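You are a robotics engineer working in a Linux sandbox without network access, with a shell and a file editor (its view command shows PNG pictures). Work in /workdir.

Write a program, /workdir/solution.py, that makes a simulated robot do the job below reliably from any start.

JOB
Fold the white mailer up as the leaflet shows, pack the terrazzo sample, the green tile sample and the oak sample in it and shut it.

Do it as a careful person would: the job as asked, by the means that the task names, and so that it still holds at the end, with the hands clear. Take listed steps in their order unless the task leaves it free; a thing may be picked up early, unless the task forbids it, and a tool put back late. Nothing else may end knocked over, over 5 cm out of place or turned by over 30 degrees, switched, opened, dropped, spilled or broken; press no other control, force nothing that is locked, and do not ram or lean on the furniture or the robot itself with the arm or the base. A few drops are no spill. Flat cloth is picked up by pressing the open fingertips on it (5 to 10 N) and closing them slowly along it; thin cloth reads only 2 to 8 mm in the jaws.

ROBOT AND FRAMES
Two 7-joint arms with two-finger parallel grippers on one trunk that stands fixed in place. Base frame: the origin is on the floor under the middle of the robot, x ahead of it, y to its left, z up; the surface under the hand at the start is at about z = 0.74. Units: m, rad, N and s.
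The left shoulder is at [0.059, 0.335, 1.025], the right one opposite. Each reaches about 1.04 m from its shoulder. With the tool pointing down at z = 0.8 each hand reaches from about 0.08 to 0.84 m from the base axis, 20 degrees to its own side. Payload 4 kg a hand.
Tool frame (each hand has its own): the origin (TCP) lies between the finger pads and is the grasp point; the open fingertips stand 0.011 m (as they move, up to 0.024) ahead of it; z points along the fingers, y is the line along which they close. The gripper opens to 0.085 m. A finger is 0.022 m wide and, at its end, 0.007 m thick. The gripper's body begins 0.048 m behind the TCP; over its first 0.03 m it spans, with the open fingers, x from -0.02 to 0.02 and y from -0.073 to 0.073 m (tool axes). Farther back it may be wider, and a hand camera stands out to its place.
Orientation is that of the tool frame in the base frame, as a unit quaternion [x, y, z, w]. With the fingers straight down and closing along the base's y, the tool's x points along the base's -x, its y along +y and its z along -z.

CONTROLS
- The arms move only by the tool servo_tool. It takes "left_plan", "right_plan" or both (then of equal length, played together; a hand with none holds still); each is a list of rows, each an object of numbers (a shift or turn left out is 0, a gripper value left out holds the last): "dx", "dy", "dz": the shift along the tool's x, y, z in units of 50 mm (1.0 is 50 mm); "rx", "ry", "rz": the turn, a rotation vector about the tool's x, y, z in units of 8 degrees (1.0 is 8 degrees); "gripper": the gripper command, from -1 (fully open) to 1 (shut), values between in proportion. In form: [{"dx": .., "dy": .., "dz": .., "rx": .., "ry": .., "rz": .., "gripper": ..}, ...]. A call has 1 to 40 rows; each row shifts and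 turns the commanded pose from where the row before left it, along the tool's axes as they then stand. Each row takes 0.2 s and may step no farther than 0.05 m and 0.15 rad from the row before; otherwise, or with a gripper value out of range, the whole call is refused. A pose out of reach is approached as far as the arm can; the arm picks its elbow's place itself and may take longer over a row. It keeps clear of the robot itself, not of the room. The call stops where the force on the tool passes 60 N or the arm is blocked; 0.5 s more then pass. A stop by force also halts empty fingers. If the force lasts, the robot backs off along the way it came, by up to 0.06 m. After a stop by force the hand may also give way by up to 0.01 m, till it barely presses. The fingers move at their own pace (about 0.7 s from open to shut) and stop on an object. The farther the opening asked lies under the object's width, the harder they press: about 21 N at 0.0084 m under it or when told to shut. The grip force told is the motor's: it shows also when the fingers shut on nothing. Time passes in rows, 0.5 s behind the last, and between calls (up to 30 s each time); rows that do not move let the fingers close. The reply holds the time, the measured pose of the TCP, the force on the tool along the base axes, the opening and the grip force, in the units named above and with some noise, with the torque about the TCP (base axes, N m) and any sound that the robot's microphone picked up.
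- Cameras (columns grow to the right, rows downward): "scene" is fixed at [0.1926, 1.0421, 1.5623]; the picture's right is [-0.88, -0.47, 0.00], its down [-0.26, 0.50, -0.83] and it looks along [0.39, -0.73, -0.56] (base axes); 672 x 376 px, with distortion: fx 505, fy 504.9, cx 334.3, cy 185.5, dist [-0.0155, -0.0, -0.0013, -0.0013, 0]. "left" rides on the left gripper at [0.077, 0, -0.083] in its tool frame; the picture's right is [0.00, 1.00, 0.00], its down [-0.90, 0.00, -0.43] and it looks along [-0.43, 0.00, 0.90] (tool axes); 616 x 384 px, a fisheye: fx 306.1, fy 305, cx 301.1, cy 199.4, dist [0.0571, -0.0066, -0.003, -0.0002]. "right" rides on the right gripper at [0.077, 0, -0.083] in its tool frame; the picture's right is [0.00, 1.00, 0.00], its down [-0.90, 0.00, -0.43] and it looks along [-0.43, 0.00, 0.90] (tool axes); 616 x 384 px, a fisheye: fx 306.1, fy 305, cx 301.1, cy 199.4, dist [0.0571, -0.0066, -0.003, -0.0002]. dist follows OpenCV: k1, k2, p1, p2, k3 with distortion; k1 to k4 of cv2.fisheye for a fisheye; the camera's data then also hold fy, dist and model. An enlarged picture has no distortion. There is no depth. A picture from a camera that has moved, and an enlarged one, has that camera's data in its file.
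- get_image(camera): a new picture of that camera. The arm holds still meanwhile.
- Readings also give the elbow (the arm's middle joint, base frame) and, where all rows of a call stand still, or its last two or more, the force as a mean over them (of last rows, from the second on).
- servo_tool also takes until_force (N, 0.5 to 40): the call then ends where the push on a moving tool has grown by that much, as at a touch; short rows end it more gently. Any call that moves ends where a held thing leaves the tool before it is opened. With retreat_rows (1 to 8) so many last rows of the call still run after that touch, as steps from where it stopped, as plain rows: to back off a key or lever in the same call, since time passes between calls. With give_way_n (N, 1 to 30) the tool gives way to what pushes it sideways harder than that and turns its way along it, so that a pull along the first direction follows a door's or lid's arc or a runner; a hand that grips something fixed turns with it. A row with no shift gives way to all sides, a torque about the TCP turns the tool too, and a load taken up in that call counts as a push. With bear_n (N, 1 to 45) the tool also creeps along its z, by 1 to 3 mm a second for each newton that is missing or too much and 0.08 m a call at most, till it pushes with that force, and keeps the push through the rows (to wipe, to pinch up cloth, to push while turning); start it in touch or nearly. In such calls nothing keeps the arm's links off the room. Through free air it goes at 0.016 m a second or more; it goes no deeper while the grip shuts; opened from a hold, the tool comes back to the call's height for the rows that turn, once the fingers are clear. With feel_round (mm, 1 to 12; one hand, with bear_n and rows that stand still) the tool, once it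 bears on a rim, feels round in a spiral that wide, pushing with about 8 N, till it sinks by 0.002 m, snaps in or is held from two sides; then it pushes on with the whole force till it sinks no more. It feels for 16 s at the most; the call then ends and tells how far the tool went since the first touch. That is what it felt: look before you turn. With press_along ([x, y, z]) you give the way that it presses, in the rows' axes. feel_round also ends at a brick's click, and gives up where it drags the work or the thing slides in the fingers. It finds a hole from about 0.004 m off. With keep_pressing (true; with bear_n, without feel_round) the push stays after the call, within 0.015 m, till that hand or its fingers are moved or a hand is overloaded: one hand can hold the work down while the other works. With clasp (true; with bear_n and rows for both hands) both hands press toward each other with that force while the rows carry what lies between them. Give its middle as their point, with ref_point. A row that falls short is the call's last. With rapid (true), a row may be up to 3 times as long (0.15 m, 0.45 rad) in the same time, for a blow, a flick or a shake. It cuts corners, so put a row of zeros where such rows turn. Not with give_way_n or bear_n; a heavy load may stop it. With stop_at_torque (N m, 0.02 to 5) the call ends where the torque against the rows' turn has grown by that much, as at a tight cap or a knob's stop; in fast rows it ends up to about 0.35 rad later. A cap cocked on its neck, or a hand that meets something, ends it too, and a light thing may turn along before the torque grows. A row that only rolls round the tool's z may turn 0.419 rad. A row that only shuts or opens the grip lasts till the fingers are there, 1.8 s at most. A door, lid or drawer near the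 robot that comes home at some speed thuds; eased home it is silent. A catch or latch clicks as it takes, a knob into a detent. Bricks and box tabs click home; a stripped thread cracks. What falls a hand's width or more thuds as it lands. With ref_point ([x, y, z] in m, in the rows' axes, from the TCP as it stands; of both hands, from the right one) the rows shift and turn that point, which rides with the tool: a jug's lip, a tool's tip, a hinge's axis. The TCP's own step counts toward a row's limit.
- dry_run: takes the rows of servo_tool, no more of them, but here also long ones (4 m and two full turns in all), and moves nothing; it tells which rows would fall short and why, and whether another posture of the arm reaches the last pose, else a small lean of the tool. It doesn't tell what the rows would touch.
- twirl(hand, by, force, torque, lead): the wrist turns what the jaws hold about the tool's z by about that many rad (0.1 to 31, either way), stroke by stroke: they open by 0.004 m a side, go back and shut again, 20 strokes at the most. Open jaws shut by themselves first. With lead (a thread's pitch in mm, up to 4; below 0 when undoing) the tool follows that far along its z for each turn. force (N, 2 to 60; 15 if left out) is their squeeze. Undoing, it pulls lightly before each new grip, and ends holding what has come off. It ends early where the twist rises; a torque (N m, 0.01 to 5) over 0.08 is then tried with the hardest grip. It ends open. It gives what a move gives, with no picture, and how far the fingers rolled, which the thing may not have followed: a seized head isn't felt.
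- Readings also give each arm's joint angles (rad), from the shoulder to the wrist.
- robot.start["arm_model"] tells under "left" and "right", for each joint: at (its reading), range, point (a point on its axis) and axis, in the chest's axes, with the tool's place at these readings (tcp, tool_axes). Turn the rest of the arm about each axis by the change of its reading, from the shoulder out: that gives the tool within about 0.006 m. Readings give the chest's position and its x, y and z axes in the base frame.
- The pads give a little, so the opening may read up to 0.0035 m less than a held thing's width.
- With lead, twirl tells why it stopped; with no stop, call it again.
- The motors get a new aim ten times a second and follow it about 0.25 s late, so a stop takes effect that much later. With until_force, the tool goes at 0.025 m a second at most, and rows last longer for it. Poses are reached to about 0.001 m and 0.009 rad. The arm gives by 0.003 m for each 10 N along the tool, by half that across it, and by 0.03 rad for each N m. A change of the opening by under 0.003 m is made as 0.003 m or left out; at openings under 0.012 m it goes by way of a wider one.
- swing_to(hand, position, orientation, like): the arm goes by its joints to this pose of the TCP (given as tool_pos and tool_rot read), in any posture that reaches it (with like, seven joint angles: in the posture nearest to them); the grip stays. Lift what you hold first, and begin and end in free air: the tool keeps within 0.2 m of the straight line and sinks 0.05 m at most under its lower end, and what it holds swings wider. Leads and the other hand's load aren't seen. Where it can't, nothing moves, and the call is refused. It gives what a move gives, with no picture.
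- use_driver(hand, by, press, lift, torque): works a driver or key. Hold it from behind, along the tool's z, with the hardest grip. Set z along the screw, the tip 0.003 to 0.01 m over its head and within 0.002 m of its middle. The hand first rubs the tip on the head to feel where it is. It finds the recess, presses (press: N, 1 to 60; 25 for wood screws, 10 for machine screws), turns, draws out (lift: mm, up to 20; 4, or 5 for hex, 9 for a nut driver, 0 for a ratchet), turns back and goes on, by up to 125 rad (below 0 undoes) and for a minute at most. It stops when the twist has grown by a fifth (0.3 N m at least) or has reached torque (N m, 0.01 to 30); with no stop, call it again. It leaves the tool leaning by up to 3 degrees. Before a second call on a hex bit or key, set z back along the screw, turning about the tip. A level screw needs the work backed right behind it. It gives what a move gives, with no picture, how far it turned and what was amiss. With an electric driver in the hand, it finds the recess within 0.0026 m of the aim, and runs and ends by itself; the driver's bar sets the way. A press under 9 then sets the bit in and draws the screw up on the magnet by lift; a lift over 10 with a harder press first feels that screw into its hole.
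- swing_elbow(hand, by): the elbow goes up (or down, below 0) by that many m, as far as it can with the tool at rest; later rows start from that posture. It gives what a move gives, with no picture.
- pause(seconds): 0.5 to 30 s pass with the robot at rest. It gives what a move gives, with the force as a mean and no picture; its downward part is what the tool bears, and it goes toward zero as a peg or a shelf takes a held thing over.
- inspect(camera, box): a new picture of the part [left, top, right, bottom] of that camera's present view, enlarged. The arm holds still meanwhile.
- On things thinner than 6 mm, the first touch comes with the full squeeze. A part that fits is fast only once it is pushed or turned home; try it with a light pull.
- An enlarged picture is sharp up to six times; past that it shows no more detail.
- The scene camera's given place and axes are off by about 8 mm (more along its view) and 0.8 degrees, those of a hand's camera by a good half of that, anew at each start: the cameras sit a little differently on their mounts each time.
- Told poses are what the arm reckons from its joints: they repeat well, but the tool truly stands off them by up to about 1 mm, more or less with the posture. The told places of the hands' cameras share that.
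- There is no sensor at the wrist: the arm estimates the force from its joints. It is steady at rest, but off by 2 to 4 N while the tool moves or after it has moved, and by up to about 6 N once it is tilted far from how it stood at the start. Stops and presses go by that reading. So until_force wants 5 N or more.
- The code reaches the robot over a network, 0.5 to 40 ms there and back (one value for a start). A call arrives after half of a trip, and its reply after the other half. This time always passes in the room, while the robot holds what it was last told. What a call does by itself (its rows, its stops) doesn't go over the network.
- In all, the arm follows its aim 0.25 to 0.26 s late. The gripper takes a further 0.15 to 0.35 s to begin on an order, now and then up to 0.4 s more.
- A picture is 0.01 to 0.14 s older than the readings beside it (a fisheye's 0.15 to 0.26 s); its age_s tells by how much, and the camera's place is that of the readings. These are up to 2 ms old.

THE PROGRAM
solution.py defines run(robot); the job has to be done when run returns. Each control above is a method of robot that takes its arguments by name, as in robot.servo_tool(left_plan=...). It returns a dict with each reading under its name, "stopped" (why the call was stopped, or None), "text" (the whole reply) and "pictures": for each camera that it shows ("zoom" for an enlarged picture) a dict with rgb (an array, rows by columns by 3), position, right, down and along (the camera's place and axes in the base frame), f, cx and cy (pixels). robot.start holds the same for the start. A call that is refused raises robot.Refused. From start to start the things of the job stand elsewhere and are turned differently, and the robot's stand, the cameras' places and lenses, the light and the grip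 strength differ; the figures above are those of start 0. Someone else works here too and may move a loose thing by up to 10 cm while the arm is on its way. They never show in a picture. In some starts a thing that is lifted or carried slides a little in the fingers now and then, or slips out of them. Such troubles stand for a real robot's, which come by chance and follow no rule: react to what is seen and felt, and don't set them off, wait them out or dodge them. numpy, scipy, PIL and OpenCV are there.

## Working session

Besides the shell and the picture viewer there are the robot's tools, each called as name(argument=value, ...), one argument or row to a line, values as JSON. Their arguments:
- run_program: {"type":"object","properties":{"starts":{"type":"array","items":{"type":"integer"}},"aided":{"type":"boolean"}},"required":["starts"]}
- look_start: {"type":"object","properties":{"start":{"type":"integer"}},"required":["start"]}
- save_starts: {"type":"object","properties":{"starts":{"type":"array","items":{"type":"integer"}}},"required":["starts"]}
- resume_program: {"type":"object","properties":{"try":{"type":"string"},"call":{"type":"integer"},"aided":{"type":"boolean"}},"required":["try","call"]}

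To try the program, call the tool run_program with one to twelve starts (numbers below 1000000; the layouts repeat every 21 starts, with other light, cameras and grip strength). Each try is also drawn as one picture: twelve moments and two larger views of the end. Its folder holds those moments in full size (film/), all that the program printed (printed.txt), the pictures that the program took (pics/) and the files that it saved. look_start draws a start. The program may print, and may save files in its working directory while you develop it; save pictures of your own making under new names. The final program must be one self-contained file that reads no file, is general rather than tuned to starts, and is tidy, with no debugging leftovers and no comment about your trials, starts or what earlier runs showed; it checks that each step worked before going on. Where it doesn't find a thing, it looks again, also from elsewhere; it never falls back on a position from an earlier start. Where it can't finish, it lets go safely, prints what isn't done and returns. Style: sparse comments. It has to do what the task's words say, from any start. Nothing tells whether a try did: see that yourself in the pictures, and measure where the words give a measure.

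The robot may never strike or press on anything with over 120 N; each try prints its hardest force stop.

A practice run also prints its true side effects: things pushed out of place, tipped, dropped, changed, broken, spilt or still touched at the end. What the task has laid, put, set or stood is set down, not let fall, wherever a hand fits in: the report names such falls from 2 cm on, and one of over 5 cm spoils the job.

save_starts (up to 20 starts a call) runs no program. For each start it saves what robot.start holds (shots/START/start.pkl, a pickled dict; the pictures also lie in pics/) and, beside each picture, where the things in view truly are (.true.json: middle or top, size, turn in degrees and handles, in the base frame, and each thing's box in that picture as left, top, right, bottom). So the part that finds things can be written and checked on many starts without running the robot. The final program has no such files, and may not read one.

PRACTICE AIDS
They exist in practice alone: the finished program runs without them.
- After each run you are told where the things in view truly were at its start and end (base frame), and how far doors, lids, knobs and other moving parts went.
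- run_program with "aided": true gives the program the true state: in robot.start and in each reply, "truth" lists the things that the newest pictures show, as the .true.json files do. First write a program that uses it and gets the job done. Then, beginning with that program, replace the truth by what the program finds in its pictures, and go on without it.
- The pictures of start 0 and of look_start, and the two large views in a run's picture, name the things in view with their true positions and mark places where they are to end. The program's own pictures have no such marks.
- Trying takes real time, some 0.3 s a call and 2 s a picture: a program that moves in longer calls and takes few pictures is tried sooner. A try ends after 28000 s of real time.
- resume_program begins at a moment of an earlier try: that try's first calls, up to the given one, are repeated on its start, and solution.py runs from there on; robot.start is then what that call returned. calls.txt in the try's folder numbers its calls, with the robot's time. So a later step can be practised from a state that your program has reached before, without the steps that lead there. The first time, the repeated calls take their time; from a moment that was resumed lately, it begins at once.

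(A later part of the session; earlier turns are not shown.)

View /workdir/tmp/a.png

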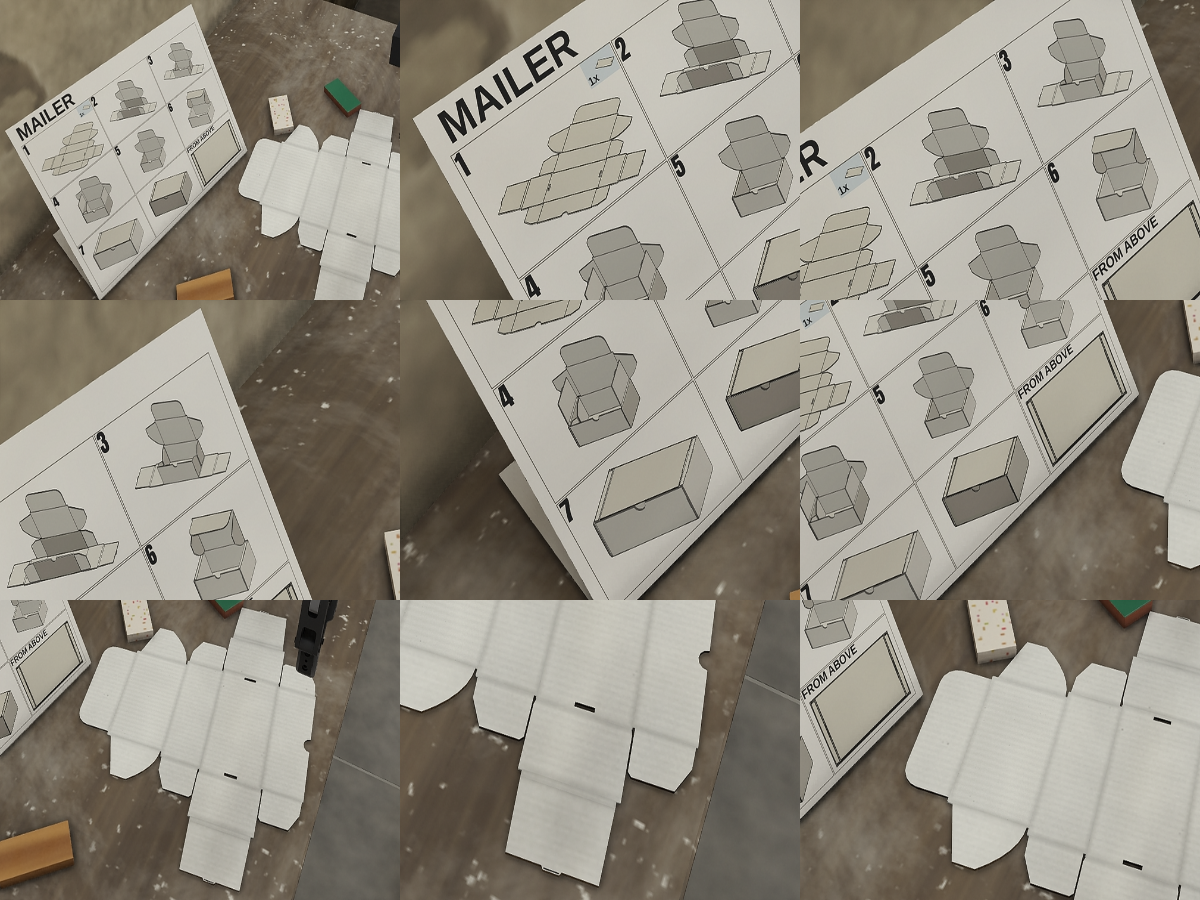

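run_program(
  starts=[50,51,52,53,54,55,56,57,58,59,60,61],
)

```text
start 50: the program ran to its end; ended at 1169 s after 501 calls; force stops 0; side effects: none; picture: runs/067_start50/film.png
truly, at the start (base frame, m): white mailer middle [0.545, 0.001, 0.741], turned -82.0 degrees; terrazzo sample middle [0.824, -0.17, 0.748], turned 51.0 degrees; white mailer inside top [0.549, 0.001, 0.743], turned -82.0 degrees; green tile sample middle [0.622, -0.301, 0.748], turned 170.0 degrees; oak sample middle [0.793, 0.312, 0.748], turned 171.0 degrees; white mailer left inner wall middle [0.516, 0.201, 0.741], turned to -0.0 degrees (shut 90.0, open 0.0); white mailer left wall top middle [0.521, 0.165, 0.741], turned to -0.0 degrees (shut 90.0, open 0.0); white mailer left outer wall middle [0.526, 0.127, 0.741], turned to -0.0 degrees (shut 90.0, open 0.0); white mailer left front ear middle [0.445, 0.1, 0.741], turned to -0.0 degrees (shut 90.0, open 0.0); white mailer left back ear middle [0.612, 0.124, 0.741], turned to 0.0 degrees (shut 90.0, open 0.0); white mailer right inner wall middle [0.575, -0.2, 0.741], turned to -0.0 degrees (shut 90.0, open 0.0); white mailer right wall top middle [0.569, -0.163, 0.741], turned to -0.0 degrees (shut 90.0, open 0.0); white mailer right front ear middle [0.478, -0.123, 0.741], turned to -0.0 degrees (shut 90.0, open 0.0); white mailer right outer wall middle [0.564, -0.126, 0.741], turned to -0.0 degrees (shut 90.0, open 0.0); white mailer left lid wing middle [0.697, 0.132, 0.741], turned to 0.0 degrees (shut 90.0, open 0.0); white mailer front wall middle [0.46, -0.012, 0.741], turned to -0.0 degrees (shut 90.0, open 0.0)
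truly, at the end (base frame, m): white mailer right wall top middle [0.524, -0.095, 0.81], turned to 93.1 degrees (shut 90.0, open 0.0); white mailer left wall top middle [0.512, 0.085, 0.81], turned to 93.1 degrees (shut 90.0, open 0.0); white mailer right outer wall middle [0.524, -0.098, 0.776], turned to 89.6 degrees (shut 90.0, open 0.0); white mailer right lid wing middle [0.526, -0.088, 0.783], turned to 88.1 degrees (shut 90.0, open 0.0); white mailer left outer wall middle [0.512, 0.088, 0.776], turned to 89.6 degrees (shut 90.0, open 0.0); white mailer left lid wing middle [0.515, 0.078, 0.783], turned to 88.1 degrees (shut 90.0, open 0.0); white mailer right inner wall middle [0.524, -0.092, 0.776], turned to 87.2 degrees (shut 90.0, open 0.0); white mailer left inner wall middle [0.512, 0.082, 0.777], turned to 87.3 degrees (shut 90.0, open 0.0); white mailer lid middle [0.518, -0.005, 0.808], turned to 91.5 degrees (shut 90.0, open 0.0); white mailer front wall middle [0.466, -0.009, 0.776], turned to 89.3 degrees (shut 90.0, open 0.0); white mailer tuck flap middle [0.469, -0.008, 0.775], turned to 88.1 degrees (shut 90.0, open 0.0); white mailer back wall middle [0.569, -0.002, 0.776], turned to 91.1 degrees (shut 90.0, open 0.0)
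truly, parts that move: white mailer left inner wall turns from 90 (shut) to 0 (open) degrees: -0 at the start, -0 to 126.8 on the way, 87.3 at the end; white mailer left wall top turns from 90 (shut) to 0 (open) degrees: -0 at the start, -0.4 to 93.8 on the way, 93.1 at the end; white mailer left outer wall turns from 90 (shut) to 0 (open) degrees: -0 at the start, -1.5 to 90.4 on the way, 89.6 at the end; white mailer left front ear turns from 90 (shut) to 0 (open) degrees: -0 at the start, -29.7 to 144.7 on the way, 89.5 at the end; white mailer left back ear turns from 90 (shut) to 0 (open) degrees: 0 at the start, -13.6 to 144.6 on the way, 89.5 at the end; white mailer right inner wall turns from 90 (shut) to 0 (open) degrees: -0 at the start, -0 to 126.2 on the way, 87.2 at the end; white mailer right wall top turns from 90 (shut) to 0 (open) degrees: -0 at the start, -0.3 to 93.5 on the way, 93.1 at the end; white mailer right front ear turns from 90 (shut) to 0 (open) degrees: -0 at the start, -29.7 to 147.8 on the way, 89.5 at the end

start 51: the program ran to its end; ended at 1227 s after 541 calls; force stops 0; side effects: none; picture: runs/067_start51/film.png
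truly, at the start (base frame, m): white mailer middle [0.548, 0.025, 0.741], turned -80.0 degrees; terrazzo sample middle [0.817, -0.083, 0.748], turned -52.0 degrees; white mailer inside top [0.552, 0.026, 0.743], turned -80.0 degrees; green tile sample middle [0.689, -0.208, 0.748], turned 152.0 degrees; oak sample middle [0.757, 0.349, 0.748], turned 42.0 degrees; white mailer right inner wall middle [0.581, -0.175, 0.741], turned to 0.0 degrees (shut 90.0, open 0.0); white mailer right wall top middle [0.575, -0.139, 0.741], turned to -0.0 degrees (shut 90.0, open 0.0); white mailer right front ear middle [0.483, -0.1, 0.741], turned to -0.0 degrees (shut 90.0, open 0.0); white mailer right outer wall middle [0.569, -0.101, 0.741], turned to -0.0 degrees (shut 90.0, open 0.0); white mailer right back ear middle [0.65, -0.072, 0.741], turned to 0.0 degrees (shut 90.0, open 0.0); white mailer left wall top middle [0.521, 0.188, 0.741], turned to 0.0 degrees (shut 90.0, open 0.0); white mailer left inner wall middle [0.514, 0.225, 0.741], turned to 0.0 degrees (shut 90.0, open 0.0); white mailer left outer wall middle [0.527, 0.151, 0.741], turned to -0.0 degrees (shut 90.0, open 0.0); white mailer front wall middle [0.463, 0.011, 0.741], turned to 0.0 degrees (shut 90.0, open 0.0); white mailer left front ear middle [0.446, 0.122, 0.741], turned to -0.0 degrees (shut 90.0, open 0.0); white mailer left back ear middle [0.613, 0.15, 0.741], turned to 0.0 degrees (shut 90.0, open 0.0)
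truly, at the end (base frame, m): white mailer right wall top middle [0.492, -0.091, 0.81], turned to 93.0 degrees (shut 90.0, open 0.0); white mailer left wall top middle [0.489, 0.089, 0.81], turned to 92.9 degrees (shut 90.0, open 0.0); white mailer right outer wall middle [0.492, -0.095, 0.776], turned to 89.6 degrees (shut 90.0, open 0.0); white mailer right lid wing middle [0.494, -0.084, 0.783], turned to 88.1 degrees (shut 90.0, open 0.0); white mailer left outer wall middle [0.489, 0.092, 0.776], turned to 89.6 degrees (shut 90.0, open 0.0); white mailer left lid wing middle [0.491, 0.082, 0.783], turned to 88.1 degrees (shut 90.0, open 0.0); white mailer right inner wall middle [0.492, -0.088, 0.777], turned to 87.4 degrees (shut 90.0, open 0.0); white mailer left inner wall middle [0.489, 0.086, 0.777], turned to 87.5 degrees (shut 90.0, open 0.0); white mailer lid middle [0.491, -0.001, 0.808], turned to 91.5 degrees (shut 90.0, open 0.0); white mailer front wall middle [0.439, -0.002, 0.776], turned to 89.3 degrees (shut 90.0, open 0.0); white mailer tuck flap middle [0.442, -0.002, 0.775], turned to 88.1 degrees (shut 90.0, open 0.0); white mailer back wall middle [0.541, -0.001, 0.776], turned to 91.1 degrees (shut 90.0, open 0.0)
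truly, parts that move: white mailer right inner wall turns from 90 (shut) to 0 (open) degrees: 0 at the start, 0 to 126.9 on the way, 87.4 at the end; white mailer right wall top turns from 90 (shut) to 0 (open) degrees: -0 at the start, -0.3 to 95 on the way, 93 at the end; white mailer right front ear turns from 90 (shut) to 0 (open) degrees: -0 at the start, -27.9 to 147.6 on the way, 89.5 at the end; white mailer right outer wall turns from 90 (shut) to 0 (open) degrees: -0 at the start, -0 to 90.5 on the way, 89.6 at the end; white mailer right back ear turns from 90 (shut) to 0 (open) degrees: 0 at the start, -1 to 145.4 on the way, 89.5 at the end; white mailer left wall top turns from 90 (shut) to 0 (open) degrees: 0 at the start, -0.5 to 93.5 on the way, 92.9 at the end; white mailer left inner wall turns from 90 (shut) to 0 (open) degrees: 0 at the start, 0 to 126.4 on the way, 87.5 at the end; white mailer left outer wall turns from 90 (shut) to 0 (open) degrees: -0 at the start, -3.1 to 90.4 on the way, 89.6 at the end

start 52: the program ran to its end; ended at 1191 s after 513 calls; force stops 0; side effects: none; picture: runs/067_start52/film.png
truly, at the start (base frame, m): white mailer middle [0.532, -0.08, 0.741], turned -79.0 degrees; terrazzo sample middle [0.89, -0.21, 0.748], turned -113.0 degrees; white mailer inside top [0.536, -0.08, 0.743], turned -79.0 degrees; green tile sample middle [0.891, -0.328, 0.748], turned -16.0 degrees; oak sample middle [0.563, 0.313, 0.748], turned -173.0 degrees; white mailer right front ear middle [0.471, -0.207, 0.741], turned to -0.0 degrees (shut 90.0, open 0.0); white mailer right inner wall middle [0.571, -0.279, 0.741], turned to -0.0 degrees (shut 90.0, open 0.0); white mailer right wall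 top middle [0.564, -0.243, 0.741], turned to -0.0 degrees (shut 90.0, open 0.0); white mailer left wall top middle [0.5, 0.082, 0.741], turned to -0.0 degrees (shut 90.0, open 0.0); white mailer left inner wall middle [0.493, 0.118, 0.741], turned to -0.0 degrees (shut 90.0, open 0.0); white mailer left outer wall middle [0.507, 0.045, 0.741], turned to -0.0 degrees (shut 90.0, open 0.0); white mailer right outer wall middle [0.557, -0.206, 0.741], turned to -0.0 degrees (shut 90.0, open 0.0); white mailer left front ear middle [0.427, 0.014, 0.741], turned to -0.0 degrees (shut 90.0, open 0.0); white mailer left back ear middle [0.593, 0.047, 0.741], turned to 0.0 degrees (shut 90.0, open 0.0); white mailer front wall middle [0.448, -0.097, 0.741], turned to -0.0 degrees (shut 90.0, open 0.0); white mailer right back ear middle [0.637, -0.175, 0.741], turned to 0.0 degrees (shut 90.0, open 0.0)
truly, at the end (base frame, m): white mailer right wall top middle [0.521, -0.099, 0.81], turned to 93.4 degrees (shut 90.0, open 0.0); white mailer left wall top middle [0.509, 0.081, 0.81], turned to 93.2 degrees (shut 90.0, open 0.0); white mailer right outer wall middle [0.521, -0.102, 0.776], turned to 89.6 degrees (shut 90.0, open 0.0); white mailer left outer wall middle [0.509, 0.084, 0.776], turned to 89.6 degrees (shut 90.0, open 0.0); white mailer right lid wing middle [0.523, -0.092, 0.783], turned to 88.1 degrees (shut 90.0, open 0.0); white mailer left lid wing middle [0.512, 0.074, 0.783], turned to 88.1 degrees (shut 90.0, open 0.0); white mailer right inner wall middle [0.521, -0.096, 0.776], turned to 87.0 degrees (shut 90.0, open 0.0); white mailer left inner wall middle [0.509, 0.078, 0.776], turned to 87.1 degrees (shut 90.0, open 0.0); white mailer lid middle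 [0.515, -0.009, 0.808], turned to 91.5 degrees (shut 90.0, open 0.0); white mailer front wall middle [0.463, -0.012, 0.776], turned to 89.3 degrees (shut 90.0, open 0.0); white mailer tuck flap middle [0.466, -0.012, 0.775], turned to 88.1 degrees (shut 90.0, open 0.0); white mailer back wall middle [0.566, -0.006, 0.776], turned to 91.1 degrees (shut 90.0, open 0.0)
truly, parts that move: white mailer right front ear turns from 90 (shut) to 0 (open) degrees: -0 at the start, -32.1 to 145.4 on the way, 89.5 at the end; white mailer right inner wall turns from 90 (shut) to 0 (open) degrees: -0 at the start, -0 to 125.6 on the way, 87 at the end; white mailer right wall top turns from 90 (shut) to 0 (open) degrees: -0 at the start, -0.3 to 94.5 on the way, 93.4 at the end; white mailer left wall top turns from 90 (shut) to 0 (open) degrees: -0 at the start, -0.4 to 93.5 on the way, 93.2 at the end; white mailer left inner wall turns from 90 (shut) to 0 (open) degrees: -0 at the start, -0 to 127.6 on the way, 87.1 at the end; white mailer left outer wall turns from 90 (shut) to 0 (open) degrees: -0 at the start, -1.2 to 90.4 on the way, 89.6 at the end; white mailer right outer wall turns from 90 (shut) to 0 (open) degrees: -0 at the start, -0 to 90.4 on the way, 89.6 at the end; white mailer left front ear turns from 90 (shut) to 0 (open) degrees: -0 at the start, -32.1 to 144.7 on the way, 89.5 at the end

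start 53: the program ran to its end; ended at 1208 s after 532 calls; force stops 0; side effects: none; picture: runs/067_start53/film.png
truly, at the start (base frame, m): white mailer middle [0.596, 0.032, 0.741], turned -70.0 degrees; terrazzo sample middle [0.762, -0.147, 0.748], turned -70.0 degrees; white mailer inside top [0.6, 0.033, 0.743], turned -70.0 degrees; green tile sample middle [0.596, -0.286, 0.748], turned -138.0 degrees; oak sample middle [0.706, 0.435, 0.748], turned -46.0 degrees; white mailer right front ear middle [0.554, -0.103, 0.741], turned to -0.0 degrees (shut 90.0, open 0.0); white mailer right wall top middle [0.652, -0.125, 0.741], turned to -0.0 degrees (shut 90.0, open 0.0); white mailer right inner wall middle [0.664, -0.159, 0.741], turned to -0.0 degrees (shut 90.0, open 0.0); white mailer right outer wall middle [0.639, -0.089, 0.741], turned to -0.0 degrees (shut 90.0, open 0.0); white mailer left inner wall middle [0.527, 0.222, 0.741], turned to -0.0 degrees (shut 90.0, open 0.0); white mailer left wall top middle [0.54, 0.188, 0.741], turned to -0.0 degrees (shut 90.0, open 0.0); white mailer front wall middle [0.515, 0.003, 0.741], turned to 0.0 degrees (shut 90.0, open 0.0); white mailer left outer wall middle [0.553, 0.152, 0.741], turned to -0.0 degrees (shut 90.0, open 0.0); white mailer left front ear middle [0.478, 0.109, 0.741], turned to -0.0 degrees (shut 90.0, open 0.0); white mailer left back ear middle [0.637, 0.166, 0.741], turned to 0.0 degrees (shut 90.0, open 0.0); white mailer right back ear middle [0.714, -0.046, 0.741], turned to 0.0 degrees (shut 90.0, open 0.0)
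truly, at the end (base frame, m): white mailer left wall top middle [0.516, 0.085, 0.81], turned to 93.3 degrees (shut 90.0, open 0.0); white mailer right wall top middle [0.526, -0.095, 0.81], turned to 93.4 degrees (shut 90.0, open 0.0); white mailer left outer wall middle [0.516, 0.088, 0.776], turned to 89.6 degrees (shut 90.0, open 0.0); white mailer left lid wing middle [0.518, 0.077, 0.783], turned to 88.2 degrees (shut 90.0, open 0.0); white mailer right outer wall middle [0.526, -0.099, 0.776], turned to 89.6 degrees (shut 90.0, open 0.0); white mailer right lid wing middle [0.528, -0.088, 0.783], turned to 88.1 degrees (shut 90.0, open 0.0); white mailer left inner wall middle [0.516, 0.081, 0.776], turned to 87.1 degrees (shut 90.0, open 0.0); white mailer right inner wall middle [0.526, -0.092, 0.776], turned to 87.0 degrees (shut 90.0, open 0.0); white mailer lid middle [0.521, -0.005, 0.808], turned to 91.5 degrees (shut 90.0, open 0.0); white mailer front wall middle [0.469, -0.008, 0.776], turned to 89.3 degrees (shut 90.0, open 0.0); white mailer tuck flap middle [0.472, -0.008, 0.775], turned to 88.1 degrees (shut 90.0, open 0.0); white mailer back wall middle [0.572, -0.003, 0.776], turned to 91.1 degrees (shut 90.0, open 0.0)
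truly, parts that move: white mailer right front ear turns from 90 (shut) to 0 (open) degrees: -0 at the start, -36.6 to 145.4 on the way, 89.5 at the end; white mailer right wall top turns from 90 (shut) to 0 (open) degrees: -0 at the start, -0.3 to 94.4 on the way, 93.4 at the end; white mailer right inner wall turns from 90 (shut) to 0 (open) degrees: -0 at the start, -0 to 125.9 on the way, 87 at the end; white mailer right outer wall turns from 90 (shut) to 0 (open) degrees: -0 at the start, -0 to 90.4 on the way, 89.6 at the end; white mailer left inner wall turns from 90 (shut) to 0 (open) degrees: -0 at the start, -0 to 127.6 on the way, 87.1 at the end; white mailer left wall top turns from 90 (shut) to 0 (open) degrees: -0 at the start, -0.4 to 94.9 on the way, 93.3 at the end; white mailer front wall turns from 90 (shut) to 0 (open) degrees: 0 at the start, 0 to 149.2 on the way, 89.3 at the end; white mailer left outer wall turns from 90 (shut) to 0 (open) degrees: -0 at the start, -1.2 to 90.4 on the way, 89.6 at the end

start 54: the program ran to its end; ended at 1151 s after 490 calls; force stops 0; side effects: none; picture: runs/067_start54/film.png
truly, at the start (base frame, m): white mailer middle [0.55, -0.085, 0.741], turned -114.0 degrees; terrazzo sample middle [0.724, -0.338, 0.748], turned 150.0 degrees; white mailer inside top [0.553, -0.087, 0.743], turned -114.0 degrees; green tile sample middle [0.762, -0.489, 0.748], turned 96.0 degrees; oak sample middle [0.692, 0.194, 0.748], turned -74.0 degrees; white mailer right inner wall middle [0.467, -0.27, 0.741], turned to -0.0 degrees (shut 90.0, open 0.0); white mailer right wall top middle [0.482, -0.236, 0.741], turned to -0.0 degrees (shut 90.0, open 0.0); white mailer left front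 ear middle [0.519, 0.052, 0.741], turned to -0.0 degrees (shut 90.0, open 0.0); white mailer right outer wall middle [0.497, -0.202, 0.741], turned to -0.0 degrees (shut 90.0, open 0.0); white mailer right back ear middle [0.581, -0.223, 0.741], turned to 0.0 degrees (shut 90.0, open 0.0); white mailer left outer wall middle [0.602, 0.032, 0.741], turned to -0.0 degrees (shut 90.0, open 0.0); white mailer left wall top middle [0.618, 0.066, 0.741], turned to -0.0 degrees (shut 90.0, open 0.0); white mailer left inner wall middle [0.633, 0.1, 0.741], turned to -0.0 degrees (shut 90.0, open 0.0); white mailer right lid wing middle [0.661, -0.253, 0.741], turned to 0.0 degrees (shut 90.0, open 0.0); white mailer front wall middle [0.472, -0.05, 0.741], turned to 0.0 degrees (shut 90.0, open 0.0); white mailer left back ear middle [0.673, -0.017, 0.741], turned to 0.0 degrees (shut 90.0, open 0.0)
truly, at the end (base frame, m): white mailer left wall top middle [0.495, 0.081, 0.81], turned to 93.3 degrees (shut 90.0, open 0.0); white mailer right wall top middle [0.499, -0.099, 0.81], turned to 93.2 degrees (shut 90.0, open 0.0); white mailer left outer wall middle [0.495, 0.084, 0.776], turned to 89.6 degrees (shut 90.0, open 0.0); white mailer left lid wing middle [0.498, 0.074, 0.783], turned to 88.1 degrees (shut 90.0, open 0.0); white mailer right outer wall middle [0.499, -0.103, 0.776], turned to 89.6 degrees (shut 90.0, open 0.0); white mailer right lid wing middle [0.501, -0.092, 0.783], turned to 88.2 degrees (shut 90.0, open 0.0); white mailer left inner wall middle [0.495, 0.078, 0.776], turned to 87.1 degrees (shut 90.0, open 0.0); white mailer right inner wall middle [0.499, -0.096, 0.776], turned to 87.1 degrees (shut 90.0, open 0.0); white mailer lid middle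 [0.497, -0.009, 0.808], turned to 91.5 degrees (shut 90.0, open 0.0); white mailer front wall middle [0.445, -0.01, 0.776], turned to 89.3 degrees (shut 90.0, open 0.0); white mailer tuck flap middle [0.448, -0.01, 0.775], turned to 88.1 degrees (shut 90.0, open 0.0); white mailer back wall middle [0.548, -0.008, 0.776], turned to 91.1 degrees (shut 90.0, open 0.0)
truly, parts that move: white mailer right inner wall turns from 90 (shut) to 0 (open) degrees: -0 at the start, -0 to 125.7 on the way, 87.1 at the end; white mailer right wall top turns from 90 (shut) to 0 (open) degrees: -0 at the start, -0.4 to 94.3 on the way, 93.2 at the end; white mailer left front ear turns from 90 (shut) to 0 (open) degrees: -0 at the start, -27.9 to 147.5 on the way, 89.5 at the end; white mailer right outer wall turns from 90 (shut) to 0 (open) degrees: -0 at the start, -0 to 90.4 on the way, 89.6 at the end; white mailer right back ear turns from 90 (shut) to 0 (open) degrees: 0 at the start, -0.9 to 143.9 on the way, 89.5 at the end; white mailer left outer wall turns from 90 (shut) to 0 (open) degrees: -0 at the start, -1.3 to 90.4 on the way, 89.6 at the end; white mailer left wall top turns from 90 (shut) to 0 (open) degrees: -0 at the start, -0.5 to 93.5 on the way, 93.3 at the end; white mailer left inner wall turns from 90 (shut) to 0 (open) degrees: -0 at the start, -0 to 126.1 on the way, 87.1 at the end

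start 55: the program ran to its end; ended at 1130 s after 491 calls; force stops 0; side effects: none; picture: runs/067_start55/film.png
truly, at the start (base frame, m): white mailer middle [0.574, -0.021, 0.741], turned -77.0 degrees; terrazzo sample middle [0.774, -0.183, 0.748], turned 19.0 degrees; white mailer inside top [0.577, -0.02, 0.743], turned -77.0 degrees; green tile sample middle [0.598, -0.324, 0.748], turned -81.0 degrees; oak sample middle [0.712, 0.258, 0.748], turned 155.0 degrees; white mailer right front ear middle [0.516, -0.149, 0.741], turned to -0.0 degrees (shut 90.0, open 0.0); white mailer right inner wall middle [0.618, -0.219, 0.741], turned to -0.0 degrees (shut 90.0, open 0.0); white mailer right wall top middle [0.61, -0.183, 0.741], turned to -0.0 degrees (shut 90.0, open 0.0); white mailer right outer wall middle [0.602, -0.146, 0.741], turned to -0.0 degrees (shut 90.0, open 0.0); white mailer left wall top middle [0.537, 0.141, 0.741], turned to -0.0 degrees (shut 90.0, open 0.0); white mailer left outer wall middle [0.546, 0.104, 0.741], turned to -0.0 degrees (shut 90.0, open 0.0); white mailer left inner wall middle [0.529, 0.177, 0.741], turned to -0.0 degrees (shut 90.0, open 0.0); white mailer left front ear middle [0.466, 0.071, 0.741], turned to -0.0 degrees (shut 90.0, open 0.0); white mailer left back ear middle [0.631, 0.108, 0.741], turned to 0.0 degrees (shut 90.0, open 0.0); white mailer front wall middle [0.49, -0.04, 0.741], turned to 0.0 degrees (shut 90.0, open 0.0); white mailer right back ear middle [0.681, -0.112, 0.741], turned to 0.0 degrees (shut 90.0, open 0.0)
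truly, at the end (base frame, m): white mailer right wall top middle [0.498, -0.096, 0.811], turned to 88.6 degrees (shut 90.0, open 0.0); white mailer left wall top middle [0.486, 0.084, 0.811], turned to 89.4 degrees (shut 90.0, open 0.0); white mailer right outer wall middle [0.498, -0.1, 0.776], turned to 89.6 degrees (shut 90.0, open 0.0); white mailer right lid wing middle [0.499, -0.089, 0.783], turned to 88.1 degrees (shut 90.0, open 0.0); white mailer left outer wall middle [0.486, 0.087, 0.776], turned to 89.6 degrees (shut 90.0, open 0.0); white mailer left lid wing middle [0.489, 0.076, 0.783], turned to 88.1 degrees (shut 90.0, open 0.0); white mailer right inner wall middle [0.497, -0.093, 0.777], turned to 91.8 degrees (shut 90.0, open 0.0); white mailer left inner wall middle [0.486, 0.08, 0.777], turned to 91.0 degrees (shut 90.0, open 0.0); white mailer lid middle [0.492, -0.006, 0.808], turned to 91.5 degrees (shut 90.0, open 0.0); white mailer front wall middle [0.44, -0.01, 0.776], turned to 89.3 degrees (shut 90.0, open 0.0); white mailer tuck flap middle [0.443, -0.01, 0.775], turned to 88.1 degrees (shut 90.0, open 0.0); white mailer back wall middle [0.543, -0.003, 0.776], turned to 91.1 degrees (shut 90.0, open 0.0)
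truly, parts that move: white mailer right front ear turns from 90 (shut) to 0 (open) degrees: -0 at the start, -41.4 to 143.7 on the way, 89.5 at the end; white mailer right inner wall turns from 90 (shut) to 0 (open) degrees: -0 at the start, -0 to 124.3 on the way, 91.8 at the end; white mailer right wall top turns from 90 (shut) to 0 (open) degrees: -0 at the start, -0.3 to 89.2 on the way, 88.6 at the end; white mailer right outer wall turns from 90 (shut) to 0 (open) degrees: -0 at the start, -0 to 90.4 on the way, 89.6 at the end; white mailer left wall top turns from 90 (shut) to 0 (open) degrees: -0 at the start, -0.6 to 89.8 on the way, 89.4 at the end; white mailer left outer wall turns from 90 (shut) to 0 (open) degrees: -0 at the start, -1 to 90.5 on the way, 89.6 at the end; white mailer left inner wall turns from 90 (shut) to 0 (open) degrees: -0 at the start, -0 to 126.4 on the way, 91 at the end; white mailer left front ear turns from 90 (shut) to 0 (open) degrees: -0 at the start, -41.4 to 145.6 on the way, 89.5 at the end

start 56: the program ran to its end; ended at 1179 s after 505 calls; force stops 0; side effects: none; picture: runs/067_start56/film.png
truly, at the start (base frame, m): white mailer middle [0.576, -0.024, 0.741], turned -87.0 degrees; terrazzo sample middle [0.73, -0.466, 0.748], turned -155.0 degrees; white mailer inside top [0.58, -0.024, 0.743], turned -87.0 degrees; green tile sample middle [0.785, -0.243, 0.748], turned -121.0 degrees; oak sample middle [0.867, 0.277, 0.748], turned -56.0 degrees; white mailer right inner wall middle [0.586, -0.227, 0.741], turned to -0.0 degrees (shut 90.0, open 0.0); white mailer left wall top middle [0.567, 0.141, 0.741], turned to -0.0 degrees (shut 90.0, open 0.0); white mailer left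 inner wall middle [0.565, 0.178, 0.741], turned to -0.0 degrees (shut 90.0, open 0.0); white mailer left outer wall middle [0.569, 0.104, 0.741], turned to -0.0 degrees (shut 90.0, open 0.0); white mailer right wall top middle [0.584, -0.19, 0.741], turned to -0.0 degrees (shut 90.0, open 0.0); white mailer left front ear middle [0.485, 0.084, 0.741], turned to -0.0 degrees (shut 90.0, open 0.0); white mailer right outer wall middle [0.582, -0.152, 0.741], turned to -0.0 degrees (shut 90.0, open 0.0); white mailer right front ear middle [0.497, -0.141, 0.741], turned to -0.0 degrees (shut 90.0, open 0.0); white mailer left back ear middle [0.654, 0.093, 0.741], turned to 0.0 degrees (shut 90.0, open 0.0); white mailer front wall middle [0.49, -0.029, 0.741], turned to 0.0 degrees (shut 90.0, open 0.0); white mailer right back ear middle [0.666, -0.132, 0.741], turned to 0.0 degrees (shut 90.0, open 0.0)
truly, at the end (base frame, m): white mailer left wall top middle [0.501, 0.079, 0.81], turned to 93.3 degrees (shut 90.0, open 0.0); white mailer right wall top middle [0.511, -0.101, 0.81], turned to 93.4 degrees (shut 90.0, open 0.0); white mailer left outer wall middle [0.501, 0.082, 0.776], turned to 89.6 degrees (shut 90.0, open 0.0); white mailer left lid wing middle [0.504, 0.071, 0.783], turned to 88.4 degrees (shut 90.0, open 0.0); white mailer right outer wall middle [0.511, -0.105, 0.776], turned to 89.6 degrees (shut 90.0, open 0.0); white mailer right lid wing middle [0.513, -0.094, 0.783], turned to 88.7 degrees (shut 90.0, open 0.0); white mailer left inner wall middle [0.501, 0.075, 0.776], turned to 86.7 degrees (shut 90.0, open 0.0); white mailer right inner wall middle [0.511, -0.098, 0.776], turned to 86.4 degrees (shut 90.0, open 0.0); white mailer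 lid middle [0.506, -0.011, 0.808], turned to 91.5 degrees (shut 90.0, open 0.0); white mailer front wall middle [0.454, -0.014, 0.776], turned to 89.3 degrees (shut 90.0, open 0.0); white mailer tuck flap middle [0.457, -0.014, 0.775], turned to 88.1 degrees (shut 90.0, open 0.0); white mailer back wall middle [0.557, -0.009, 0.776], turned to 91.1 degrees (shut 90.0, open 0.0)
truly, parts that move: white mailer right inner wall turns from 90 (shut) to 0 (open) degrees: -0 at the start, -0 to 124.6 on the way, 86.4 at the end; white mailer left wall top turns from 90 (shut) to 0 (open) degrees: -0 at the start, -0.5 to 93.5 on the way, 93.3 at the end; white mailer left inner wall turns from 90 (shut) to 0 (open) degrees: -0 at the start, -0 to 126.6 on the way, 86.7 at the end; white mailer left outer wall turns from 90 (shut) to 0 (open) degrees: -0 at the start, -1.2 to 90.4 on the way, 89.6 at the end; white mailer right wall top turns from 90 (shut) to 0 (open) degrees: -0 at the start, -0.3 to 93.6 on the way, 93.4 at the end; white mailer left front ear turns from 90 (shut) to 0 (open) degrees: -0 at the start, -32.2 to 148.5 on the way, 89.5 at the end; white mailer right outer wall turns from 90 (shut) to 0 (open) degrees: -0 at the start, -0 to 90.4 on the way, 89.6 at the end; white mailer right front ear turns from 90 (shut) to 0 (open) degrees: -0 at the start, -32.2 to 146.6 on the way, 89.5 at the end

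start 57: the program ran to its end; ended at 437 s after 334 calls; force stops 0; side effects: none; picture: runs/067_start57/film.png
truly, at the start (base frame, m): white mailer middle [0.589, -0.058, 0.741], turned -86.0 degrees; terrazzo sample middle [0.727, -0.3, 0.748], turned 0.0 degrees; white mailer inside top [0.593, -0.058, 0.743], turned -86.0 degrees; green tile sample middle [0.643, -0.443, 0.748], turned 20.0 degrees; oak sample middle [0.72, 0.284, 0.748], turned 125.0 degrees; white mailer right inner wall middle [0.603, -0.261, 0.741], turned to -0.0 degrees (shut 90.0, open 0.0); white mailer left inner wall middle [0.575, 0.144, 0.741], turned to -0.0 degrees (shut 90.0, open 0.0); white mailer left wall top middle [0.578, 0.107, 0.741], turned to -0.0 degrees (shut 90.0, open 0.0); white mailer right wall top middle [0.6, -0.224, 0.741], turned to -0.0 degrees (shut 90.0, open 0.0); white mailer left outer wall middle [0.58, 0.07, 0.741], turned to -0.0 degrees (shut 90.0, open 0.0); white mailer left front ear middle [0.497, 0.048, 0.741], turned to -0.0 degrees (shut 90.0, open 0.0); white mailer right front ear middle [0.512, -0.176, 0.741], turned to -0.0 degrees (shut 90.0, open 0.0); white mailer right outer wall middle [0.598, -0.186, 0.741], turned to -0.0 degrees (shut 90.0, open 0.0); white mailer left back ear middle [0.666, 0.06, 0.741], turned to 0.0 degrees (shut 90.0, open 0.0); white mailer right back ear middle [0.681, -0.165, 0.741], turned to 0.0 degrees (shut 90.0, open 0.0); white mailer front wall middle [0.504, -0.064, 0.741], turned to 0.0 degrees (shut 90.0, open 0.0)
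truly, at the end (base frame, m): white mailer middle [0.513, -0.004, 0.742], turned -90.0 degrees; terrazzo sample middle [0.727, -0.3, 0.748], turned 0.0 degrees; white mailer inside top [0.517, -0.004, 0.743], turned -90.0 degrees; green tile sample middle [0.643, -0.443, 0.748], turned 20.0 degrees; oak sample middle [0.72, 0.284, 0.748], turned 125.0 degrees
truly, parts that move: white mailer right inner wall turns from 90 (shut) to 0 (open) degrees: -0 at the start, -0 to -0 on the way, 0 at the end; white mailer left inner wall turns from 90 (shut) to 0 (open) degrees: -0 at the start, -0 to -0 on the way, 0 at the end; white mailer left wall top turns from 90 (shut) to 0 (open) degrees: -0 at the start, -0 to -0 on the way, 0 at the end; white mailer right wall top turns from 90 (shut) to 0 (open) degrees: -0 at the start, -0 to -0 on the way, 0 at the end; white mailer left outer wall turns from 90 (shut) to 0 (open) degrees: -0 at the start, -0 to -0 on the way, -0 at the end; white mailer left front ear turns from 90 (shut) to 0 (open) degrees: -0 at the start, -0 to -0 on the way, 0 at the end; white mailer right front ear turns from 90 (shut) to 0 (open) degrees: -0 at the start, -0 to -0 on the way, 0 at the end; white mailer right outer wall turns from 90 (shut) to 0 (open) degrees: -0 at the start, -0 to -0 on the way, 0 at the end

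start 58: the program ran to its end; ended at 1201 s after 515 calls; force stops 0; side effects: none; picture: runs/067_start58/film.png
truly, at the start (base frame, m): white mailer middle [0.577, -0.092, 0.741], turned -64.0 degrees; terrazzo sample middle [0.843, -0.258, 0.748], turned 172.0 degrees; white mailer inside top [0.58, -0.09, 0.743], turned -64.0 degrees; green tile sample middle [0.686, -0.385, 0.748], turned -25.0 degrees; oak sample middle [0.692, 0.176, 0.748], turned 147.0 degrees; white mailer right front ear middle [0.549, -0.23, 0.741], turned to -0.0 degrees (shut 90.0, open 0.0); white mailer left inner wall middle [0.489, 0.091, 0.741], turned to -0.0 degrees (shut 90.0, open 0.0); white mailer left wall top middle [0.505, 0.058, 0.741], turned to -0.0 degrees (shut 90.0, open 0.0); white mailer right outer wall middle [0.632, -0.207, 0.741], turned to -0.0 degrees (shut 90.0, open 0.0); white mailer right wall top middle [0.648, -0.241, 0.741], turned to -0.0 degrees (shut 90.0, open 0.0); white mailer left outer wall middle [0.522, 0.024, 0.741], turned to -0.0 degrees (shut 90.0, open 0.0); white mailer left back ear middle [0.604, 0.047, 0.741], turned to 0.0 degrees (shut 90.0, open 0.0); white mailer right inner wall middle [0.664, -0.274, 0.741], turned to -0.0 degrees (shut 90.0, open 0.0); white mailer front wall middle [0.499, -0.128, 0.741], turned to 0.0 degrees (shut 90.0, open 0.0); white mailer left lid wing middle [0.684, 0.079, 0.741], turned to 0.0 degrees (shut 90.0, open 0.0); white mailer left front ear middle [0.452, -0.026, 0.741], turned to -0.0 degrees (shut 90.0, open 0.0)
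truly, at the end (base frame, m): white mailer left wall top middle [0.502, 0.085, 0.811], turned to 87.7 degrees (shut 90.0, open 0.0); white mailer right wall top middle [0.515, -0.095, 0.81], turned to 93.4 degrees (shut 90.0, open 0.0); white mailer left outer wall middle [0.501, 0.088, 0.776], turned to 89.6 degrees (shut 90.0, open 0.0); white mailer left lid wing middle [0.504, 0.077, 0.783], turned to 88.6 degrees (shut 90.0, open 0.0); white mailer right outer wall middle [0.516, -0.098, 0.776], turned to 89.6 degrees (shut 90.0, open 0.0); white mailer right lid wing middle [0.517, -0.087, 0.783], turned to 88.2 degrees (shut 90.0, open 0.0); white mailer left inner wall middle [0.502, 0.081, 0.777], turned to 92.3 degrees (shut 90.0, open 0.0); white mailer right inner wall middle [0.515, -0.092, 0.776], turned to 86.9 degrees (shut 90.0, open 0.0); white mailer lid middle [0.509, -0.005, 0.808], turned to 91.5 degrees (shut 90.0, open 0.0); white mailer front wall middle [0.457, -0.009, 0.776], turned to 89.3 degrees (shut 90.0, open 0.0); white mailer tuck flap middle [0.46, -0.009, 0.775], turned to 88.1 degrees (shut 90.0, open 0.0); white mailer back wall middle [0.559, -0.001, 0.776], turned to 91.1 degrees (shut 90.0, open 0.0)
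truly, parts that move: white mailer right front ear turns from 90 (shut) to 0 (open) degrees: -0 at the start, -27.9 to 145.9 on the way, 89.5 at the end; white mailer left inner wall turns from 90 (shut) to 0 (open) degrees: -0 at the start, -0 to 127.3 on the way, 92.3 at the end; white mailer left wall top turns from 90 (shut) to 0 (open) degrees: -0 at the start, -0.5 to 88 on the way, 87.7 at the end; white mailer right outer wall turns from 90 (shut) to 0 (open) degrees: -0 at the start, -0 to 90.5 on the way, 89.6 at the end; white mailer right wall top turns from 90 (shut) to 0 (open) degrees: -0 at the start, -0.3 to 93.5 on the way, 93.4 at the end; white mailer left outer wall turns from 90 (shut) to 0 (open) degrees: -0 at the start, -1.6 to 90.4 on the way, 89.6 at the end; white mailer left back ear turns from 90 (shut) to 0 (open) degrees: 0 at the start, -12.2 to 143.6 on the way, 89.5 at the end; white mailer right inner wall turns from 90 (shut) to 0 (open) degrees: -0 at the start, -0 to 125.1 on the way, 86.9 at the end

start 59: the program ran to its end; ended at 1323 s after 583 calls; force stops 0; side effects: none; picture: runs/067_start59/film.png
truly, at the start (base frame, m): white mailer middle [0.572, 0.118, 0.741], turned -163.0 degrees; terrazzo sample middle [0.756, -0.2, 0.748], turned 123.0 degrees; white mailer inside top [0.573, 0.114, 0.743], turned -163.0 degrees; green tile sample middle [0.75, -0.348, 0.748], turned 41.0 degrees; oak sample middle [0.603, 0.417, 0.748], turned 113.0 degrees; white mailer front wall middle [0.546, 0.199, 0.741], turned to 0.0 degrees (shut 90.0, open 0.0); white mailer right front ear middle [0.439, 0.164, 0.741], turned to -0.0 degrees (shut 90.0, open 0.0); white mailer right outer wall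 middle [0.45, 0.079, 0.741], turned to -0.0 degrees (shut 90.0, open 0.0); white mailer left front ear middle [0.654, 0.232, 0.741], turned to -0.0 degrees (shut 90.0, open 0.0); white mailer right wall top middle [0.414, 0.068, 0.741], turned to -0.0 degrees (shut 90.0, open 0.0); white mailer right lid wing middle [0.521, -0.077, 0.741], turned to 0.0 degrees (shut 90.0, open 0.0); white mailer right inner wall middle [0.379, 0.057, 0.741], turned to -0.0 degrees (shut 90.0, open 0.0); white mailer back wall middle [0.598, 0.035, 0.741], turned to -0.0 degrees (shut 90.0, open 0.0); white mailer left outer wall middle [0.694, 0.156, 0.741], turned to -0.0 degrees (shut 90.0, open 0.0); white mailer tuck flap middle [0.647, -0.122, 0.741], turned to -0.0 degrees (shut 90.0, open 0.0); white mailer right back ear middle [0.49, 0.003, 0.741], turned to 0.0 degrees (shut 90.0, open 0.0)
truly, at the end (base frame, m): white mailer left wall top middle [0.492, 0.087, 0.81], turned to 93.2 degrees (shut 90.0, open 0.0); white mailer right wall top middle [0.492, -0.093, 0.81], turned to 93.3 degrees (shut 90.0, open 0.0); white mailer left outer wall middle [0.492, 0.09, 0.776], turned to 89.6 degrees (shut 90.0, open 0.0); white mailer left lid wing middle [0.494, 0.08, 0.783], turned to 88.1 degrees (shut 90.0, open 0.0); white mailer right outer wall middle [0.491, -0.097, 0.776], turned to 89.6 degrees (shut 90.0, open 0.0); white mailer right lid wing middle [0.494, -0.086, 0.783], turned to 88.1 degrees (shut 90.0, open 0.0); white mailer left inner wall middle [0.492, 0.084, 0.776], turned to 87.2 degrees (shut 90.0, open 0.0); white mailer right inner wall middle [0.492, -0.09, 0.776], turned to 87.1 degrees (shut 90.0, open 0.0); white mailer lid middle [0.492,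 -0.003, 0.808], turned to 91.5 degrees (shut 90.0, open 0.0); white mailer front wall middle [0.44, -0.003, 0.776], turned to 89.3 degrees (shut 90.0, open 0.0); white mailer tuck flap middle [0.443, -0.003, 0.775], turned to 88.1 degrees (shut 90.0, open 0.0); white mailer back wall middle [0.543, -0.003, 0.776], turned to 91.1 degrees (shut 90.0, open 0.0)
truly, parts that move: white mailer front wall turns from 90 (shut) to 0 (open) degrees: 0 at the start, 0 to 147.6 on the way, 89.3 at the end; white mailer right front ear turns from 90 (shut) to 0 (open) degrees: -0 at the start, -29.4 to 145.7 on the way, 89.5 at the end; white mailer right outer wall turns from 90 (shut) to 0 (open) degrees: -0 at the start, -0 to 90.4 on the way, 89.6 at the end; white mailer left front ear turns from 90 (shut) to 0 (open) degrees: -0 at the start, -29.4 to 144.8 on the way, 89.5 at the end; white mailer right wall top turns from 90 (shut) to 0 (open) degrees: -0 at the start, -0.3 to 94.3 on the way, 93.3 at the end; white mailer right lid wing turns from 90 (shut) to 0 (open) degrees: 0 at the start, 0 to 93.3 on the way, 88.1 at the end; white mailer right inner wall turns from 90 (shut) to 0 (open) degrees: -0 at the start, -0 to 124.9 on the way, 87.1 at the end; white mailer back wall turns from 90 (shut) to 0 (open) degrees: -0 at the start, -0 to 102.7 on the way, 91.1 at the end

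start 60: the program ran to its end; ended at 1209 s after 522 calls; force stops 0; side effects: none; picture: runs/067_start60/film.png
truly, at the start (base frame, m): white mailer middle [0.558, -0.177, 0.741], turned -99.0 degrees; terrazzo sample middle [0.632, -0.394, 0.748], turned -86.0 degrees; white mailer inside top [0.562, -0.178, 0.743], turned -99.0 degrees; green tile sample middle [0.802, -0.42, 0.748], turned 72.0 degrees; oak sample middle [0.747, 0.197, 0.748], turned -57.0 degrees; white mailer left front ear middle [0.493, -0.052, 0.741], turned to -0.0 degrees (shut 90.0, open 0.0); white mailer left inner wall middle [0.591, 0.023, 0.741], turned to -0.0 degrees (shut 90.0, open 0.0); white mailer left wall top middle [0.585, -0.014, 0.741], turned to -0.0 degrees (shut 90.0, open 0.0); white mailer left outer wall middle [0.579, -0.051, 0.741], turned to -0.0 degrees (shut 90.0, open 0.0); white mailer front wall middle [0.473, -0.163, 0.741], turned to 0.0 degrees (shut 90.0, open 0.0); white mailer right inner wall middle [0.525, -0.377, 0.741], turned to -0.0 degrees (shut 90.0, open 0.0); white mailer right wall top middle [0.531, -0.341, 0.741], turned to -0.0 degrees (shut 90.0, open 0.0); white mailer left back ear middle [0.659, -0.08, 0.741], turned to 0.0 degrees (shut 90.0, open 0.0); white mailer right outer wall middle [0.537, -0.304, 0.741], turned to -0.0 degrees (shut 90.0, open 0.0); white mailer right front ear middle [0.456, -0.275, 0.741], turned to -0.0 degrees (shut 90.0, open 0.0); white mailer right back ear middle [0.623, -0.302, 0.741], turned to 0.0 degrees (shut 90.0, open 0.0)
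truly, at the end (base frame, m): white mailer left wall top middle [0.488, 0.079, 0.81], turned to 93.1 degrees (shut 90.0, open 0.0); white mailer right wall top middle [0.493, -0.101, 0.81], turned to 93.1 degrees (shut 90.0, open 0.0); white mailer left outer wall middle [0.488, 0.083, 0.776], turned to 89.6 degrees (shut 90.0, open 0.0); white mailer left lid wing middle [0.491, 0.072, 0.783], turned to 88.1 degrees (shut 90.0, open 0.0); white mailer right outer wall middle [0.493, -0.104, 0.776], turned to 89.6 degrees (shut 90.0, open 0.0); white mailer right lid wing middle [0.495, -0.094, 0.783], turned to 88.1 degrees (shut 90.0, open 0.0); white mailer left inner wall middle [0.488, 0.076, 0.777], turned to 87.3 degrees (shut 90.0, open 0.0); white mailer right inner wall middle [0.493, -0.098, 0.776], turned to 87.2 degrees (shut 90.0, open 0.0); white mailer lid middle [0.491, -0.011, 0.808], turned to 91.5 degrees (shut 90.0, open 0.0); white mailer front wall middle [0.439, -0.012, 0.776], turned to 89.3 degrees (shut 90.0, open 0.0); white mailer tuck flap middle [0.442, -0.012, 0.775], turned to 88.1 degrees (shut 90.0, open 0.0); white mailer back wall middle [0.541, -0.009, 0.776], turned to 91.1 degrees (shut 90.0, open 0.0)
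truly, parts that move: white mailer left front ear turns from 90 (shut) to 0 (open) degrees: -0 at the start, -32.3 to 146.9 on the way, 89.5 at the end; white mailer left inner wall turns from 90 (shut) to 0 (open) degrees: -0 at the start, -0 to 126.1 on the way, 87.3 at the end; white mailer left wall top turns from 90 (shut) to 0 (open) degrees: -0 at the start, -0.5 to 93.5 on the way, 93.1 at the end; white mailer left outer wall turns from 90 (shut) to 0 (open) degrees: -0 at the start, -2.4 to 90.5 on the way, 89.6 at the end; white mailer front wall turns from 90 (shut) to 0 (open) degrees: 0 at the start, 0 to 148.2 on the way, 89.3 at the end; white mailer right inner wall turns from 90 (shut) to 0 (open) degrees: -0 at the start, -0 to 124.5 on the way, 87.2 at the end; white mailer right wall top turns from 90 (shut) to 0 (open) degrees: -0 at the start, -0.3 to 94.9 on the way, 93.1 at the end; white mailer left back ear turns from 90 (shut) to 0 (open) degrees: 0 at the start, -13.2 to 144.6 on the way, 89.5 at the end

start 61: the program ran to its end; ended at 1216 s after 540 calls; force stops 1, the hardest at 60 N; side effects: none; picture: runs/067_start61/film.png
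truly, at the start (base frame, m): white mailer middle [0.571, 0.101, 0.741], turned -123.0 degrees; terrazzo sample middle [0.824, -0.232, 0.748], turned -70.0 degrees; white mailer inside top [0.574, 0.099, 0.743], turned -123.0 degrees; green tile sample middle [0.622, -0.254, 0.748], turned -88.0 degrees; oak sample middle [0.591, 0.39, 0.748], turned 69.0 degrees; white mailer left front ear middle [0.56, 0.242, 0.741], turned to -0.0 degrees (shut 90.0, open 0.0); white mailer front wall middle [0.499, 0.148, 0.741], turned to 0.0 degrees (shut 90.0, open 0.0); white mailer left outer wall middle [0.64, 0.209, 0.741], turned to -0.0 degrees (shut 90.0, open 0.0); white mailer left wall top middle [0.66, 0.241, 0.741], turned to -0.0 degrees (shut 90.0, open 0.0); white mailer right front ear middle [0.439, 0.052, 0.741], turned to -0.0 degrees (shut 90.0, open 0.0); white mailer left inner wall middle [0.68, 0.272, 0.741], turned to -0.0 degrees (shut 90.0, open 0.0); white mailer right inner wall middle [0.461, -0.069, 0.741], turned to -0.0 degrees (shut 90.0, open 0.0); white mailer right wall top middle [0.481, -0.038, 0.741], turned to -0.0 degrees (shut 90.0, open 0.0); white mailer left back ear middle [0.703, 0.151, 0.741], turned to 0.0 degrees (shut 90.0, open 0.0); white mailer back wall middle [0.643, 0.055, 0.741], turned to -0.0 degrees (shut 90.0, open 0.0); white mailer right outer wall middle [0.501, -0.006, 0.741], turned to -0.0 degrees (shut 90.0, open 0.0)
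truly, at the end (base frame, m): white mailer left wall top middle [0.481, 0.094, 0.81], turned to 93.2 degrees (shut 90.0, open 0.0); white mailer right wall top middle [0.472, -0.087, 0.81], turned to 93.2 degrees (shut 90.0, open 0.0); white mailer left outer wall middle [0.481, 0.097, 0.776], turned to 89.6 degrees (shut 90.0, open 0.0); white mailer left lid wing middle [0.483, 0.086, 0.783], turned to 88.1 degrees (shut 90.0, open 0.0); white mailer right outer wall middle [0.471, -0.09, 0.776], turned to 89.6 degrees (shut 90.0, open 0.0); white mailer right lid wing middle [0.474, -0.079, 0.783], turned to 88.1 degrees (shut 90.0, open 0.0); white mailer left inner wall middle [0.481, 0.09, 0.776], turned to 87.2 degrees (shut 90.0, open 0.0); white mailer right inner wall middle [0.472, -0.083, 0.776], turned to 87.2 degrees (shut 90.0, open 0.0); white mailer lid middle [0.477, 0.004, 0.808], turned to 91.5 degrees (shut 90.0, open 0.0); white mailer front wall middle [0.424, 0.006, 0.776], turned to 89.3 degrees (shut 90.0, open 0.0); white mailer tuck flap middle [0.427, 0.006, 0.775], turned to 88.1 degrees (shut 90.0, open 0.0); white mailer back wall middle [0.527, 0.001, 0.776], turned to 91.1 degrees (shut 90.0, open 0.0)
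truly, parts that move: white mailer left front ear turns from 90 (shut) to 0 (open) degrees: -0 at the start, -27.9 to 146.9 on the way, 89.5 at the end; white mailer front wall turns from 90 (shut) to 0 (open) degrees: 0 at the start, 0 to 147.1 on the way, 89.3 at the end; white mailer left outer wall turns from 90 (shut) to 0 (open) degrees: -0 at the start, -1.9 to 90.4 on the way, 89.6 at the end; white mailer left wall top turns from 90 (shut) to 0 (open) degrees: -0 at the start, -0.5 to 94.9 on the way, 93.2 at the end; white mailer right front ear turns from 90 (shut) to 0 (open) degrees: -0 at the start, -27.9 to 146.5 on the way, 89.5 at the end; white mailer left inner wall turns from 90 (shut) to 0 (open) degrees: -0 at the start, -0 to 126.4 on the way, 87.2 at the end; white mailer right inner wall turns from 90 (shut) to 0 (open) degrees: -0 at the start, -0 to 124.5 on the way, 87.2 at the end; white mailer right wall top turns from 90 (shut) to 0 (open) degrees: -0 at the start, -0.4 to 94.9 on the way, 93.2 at the end
```

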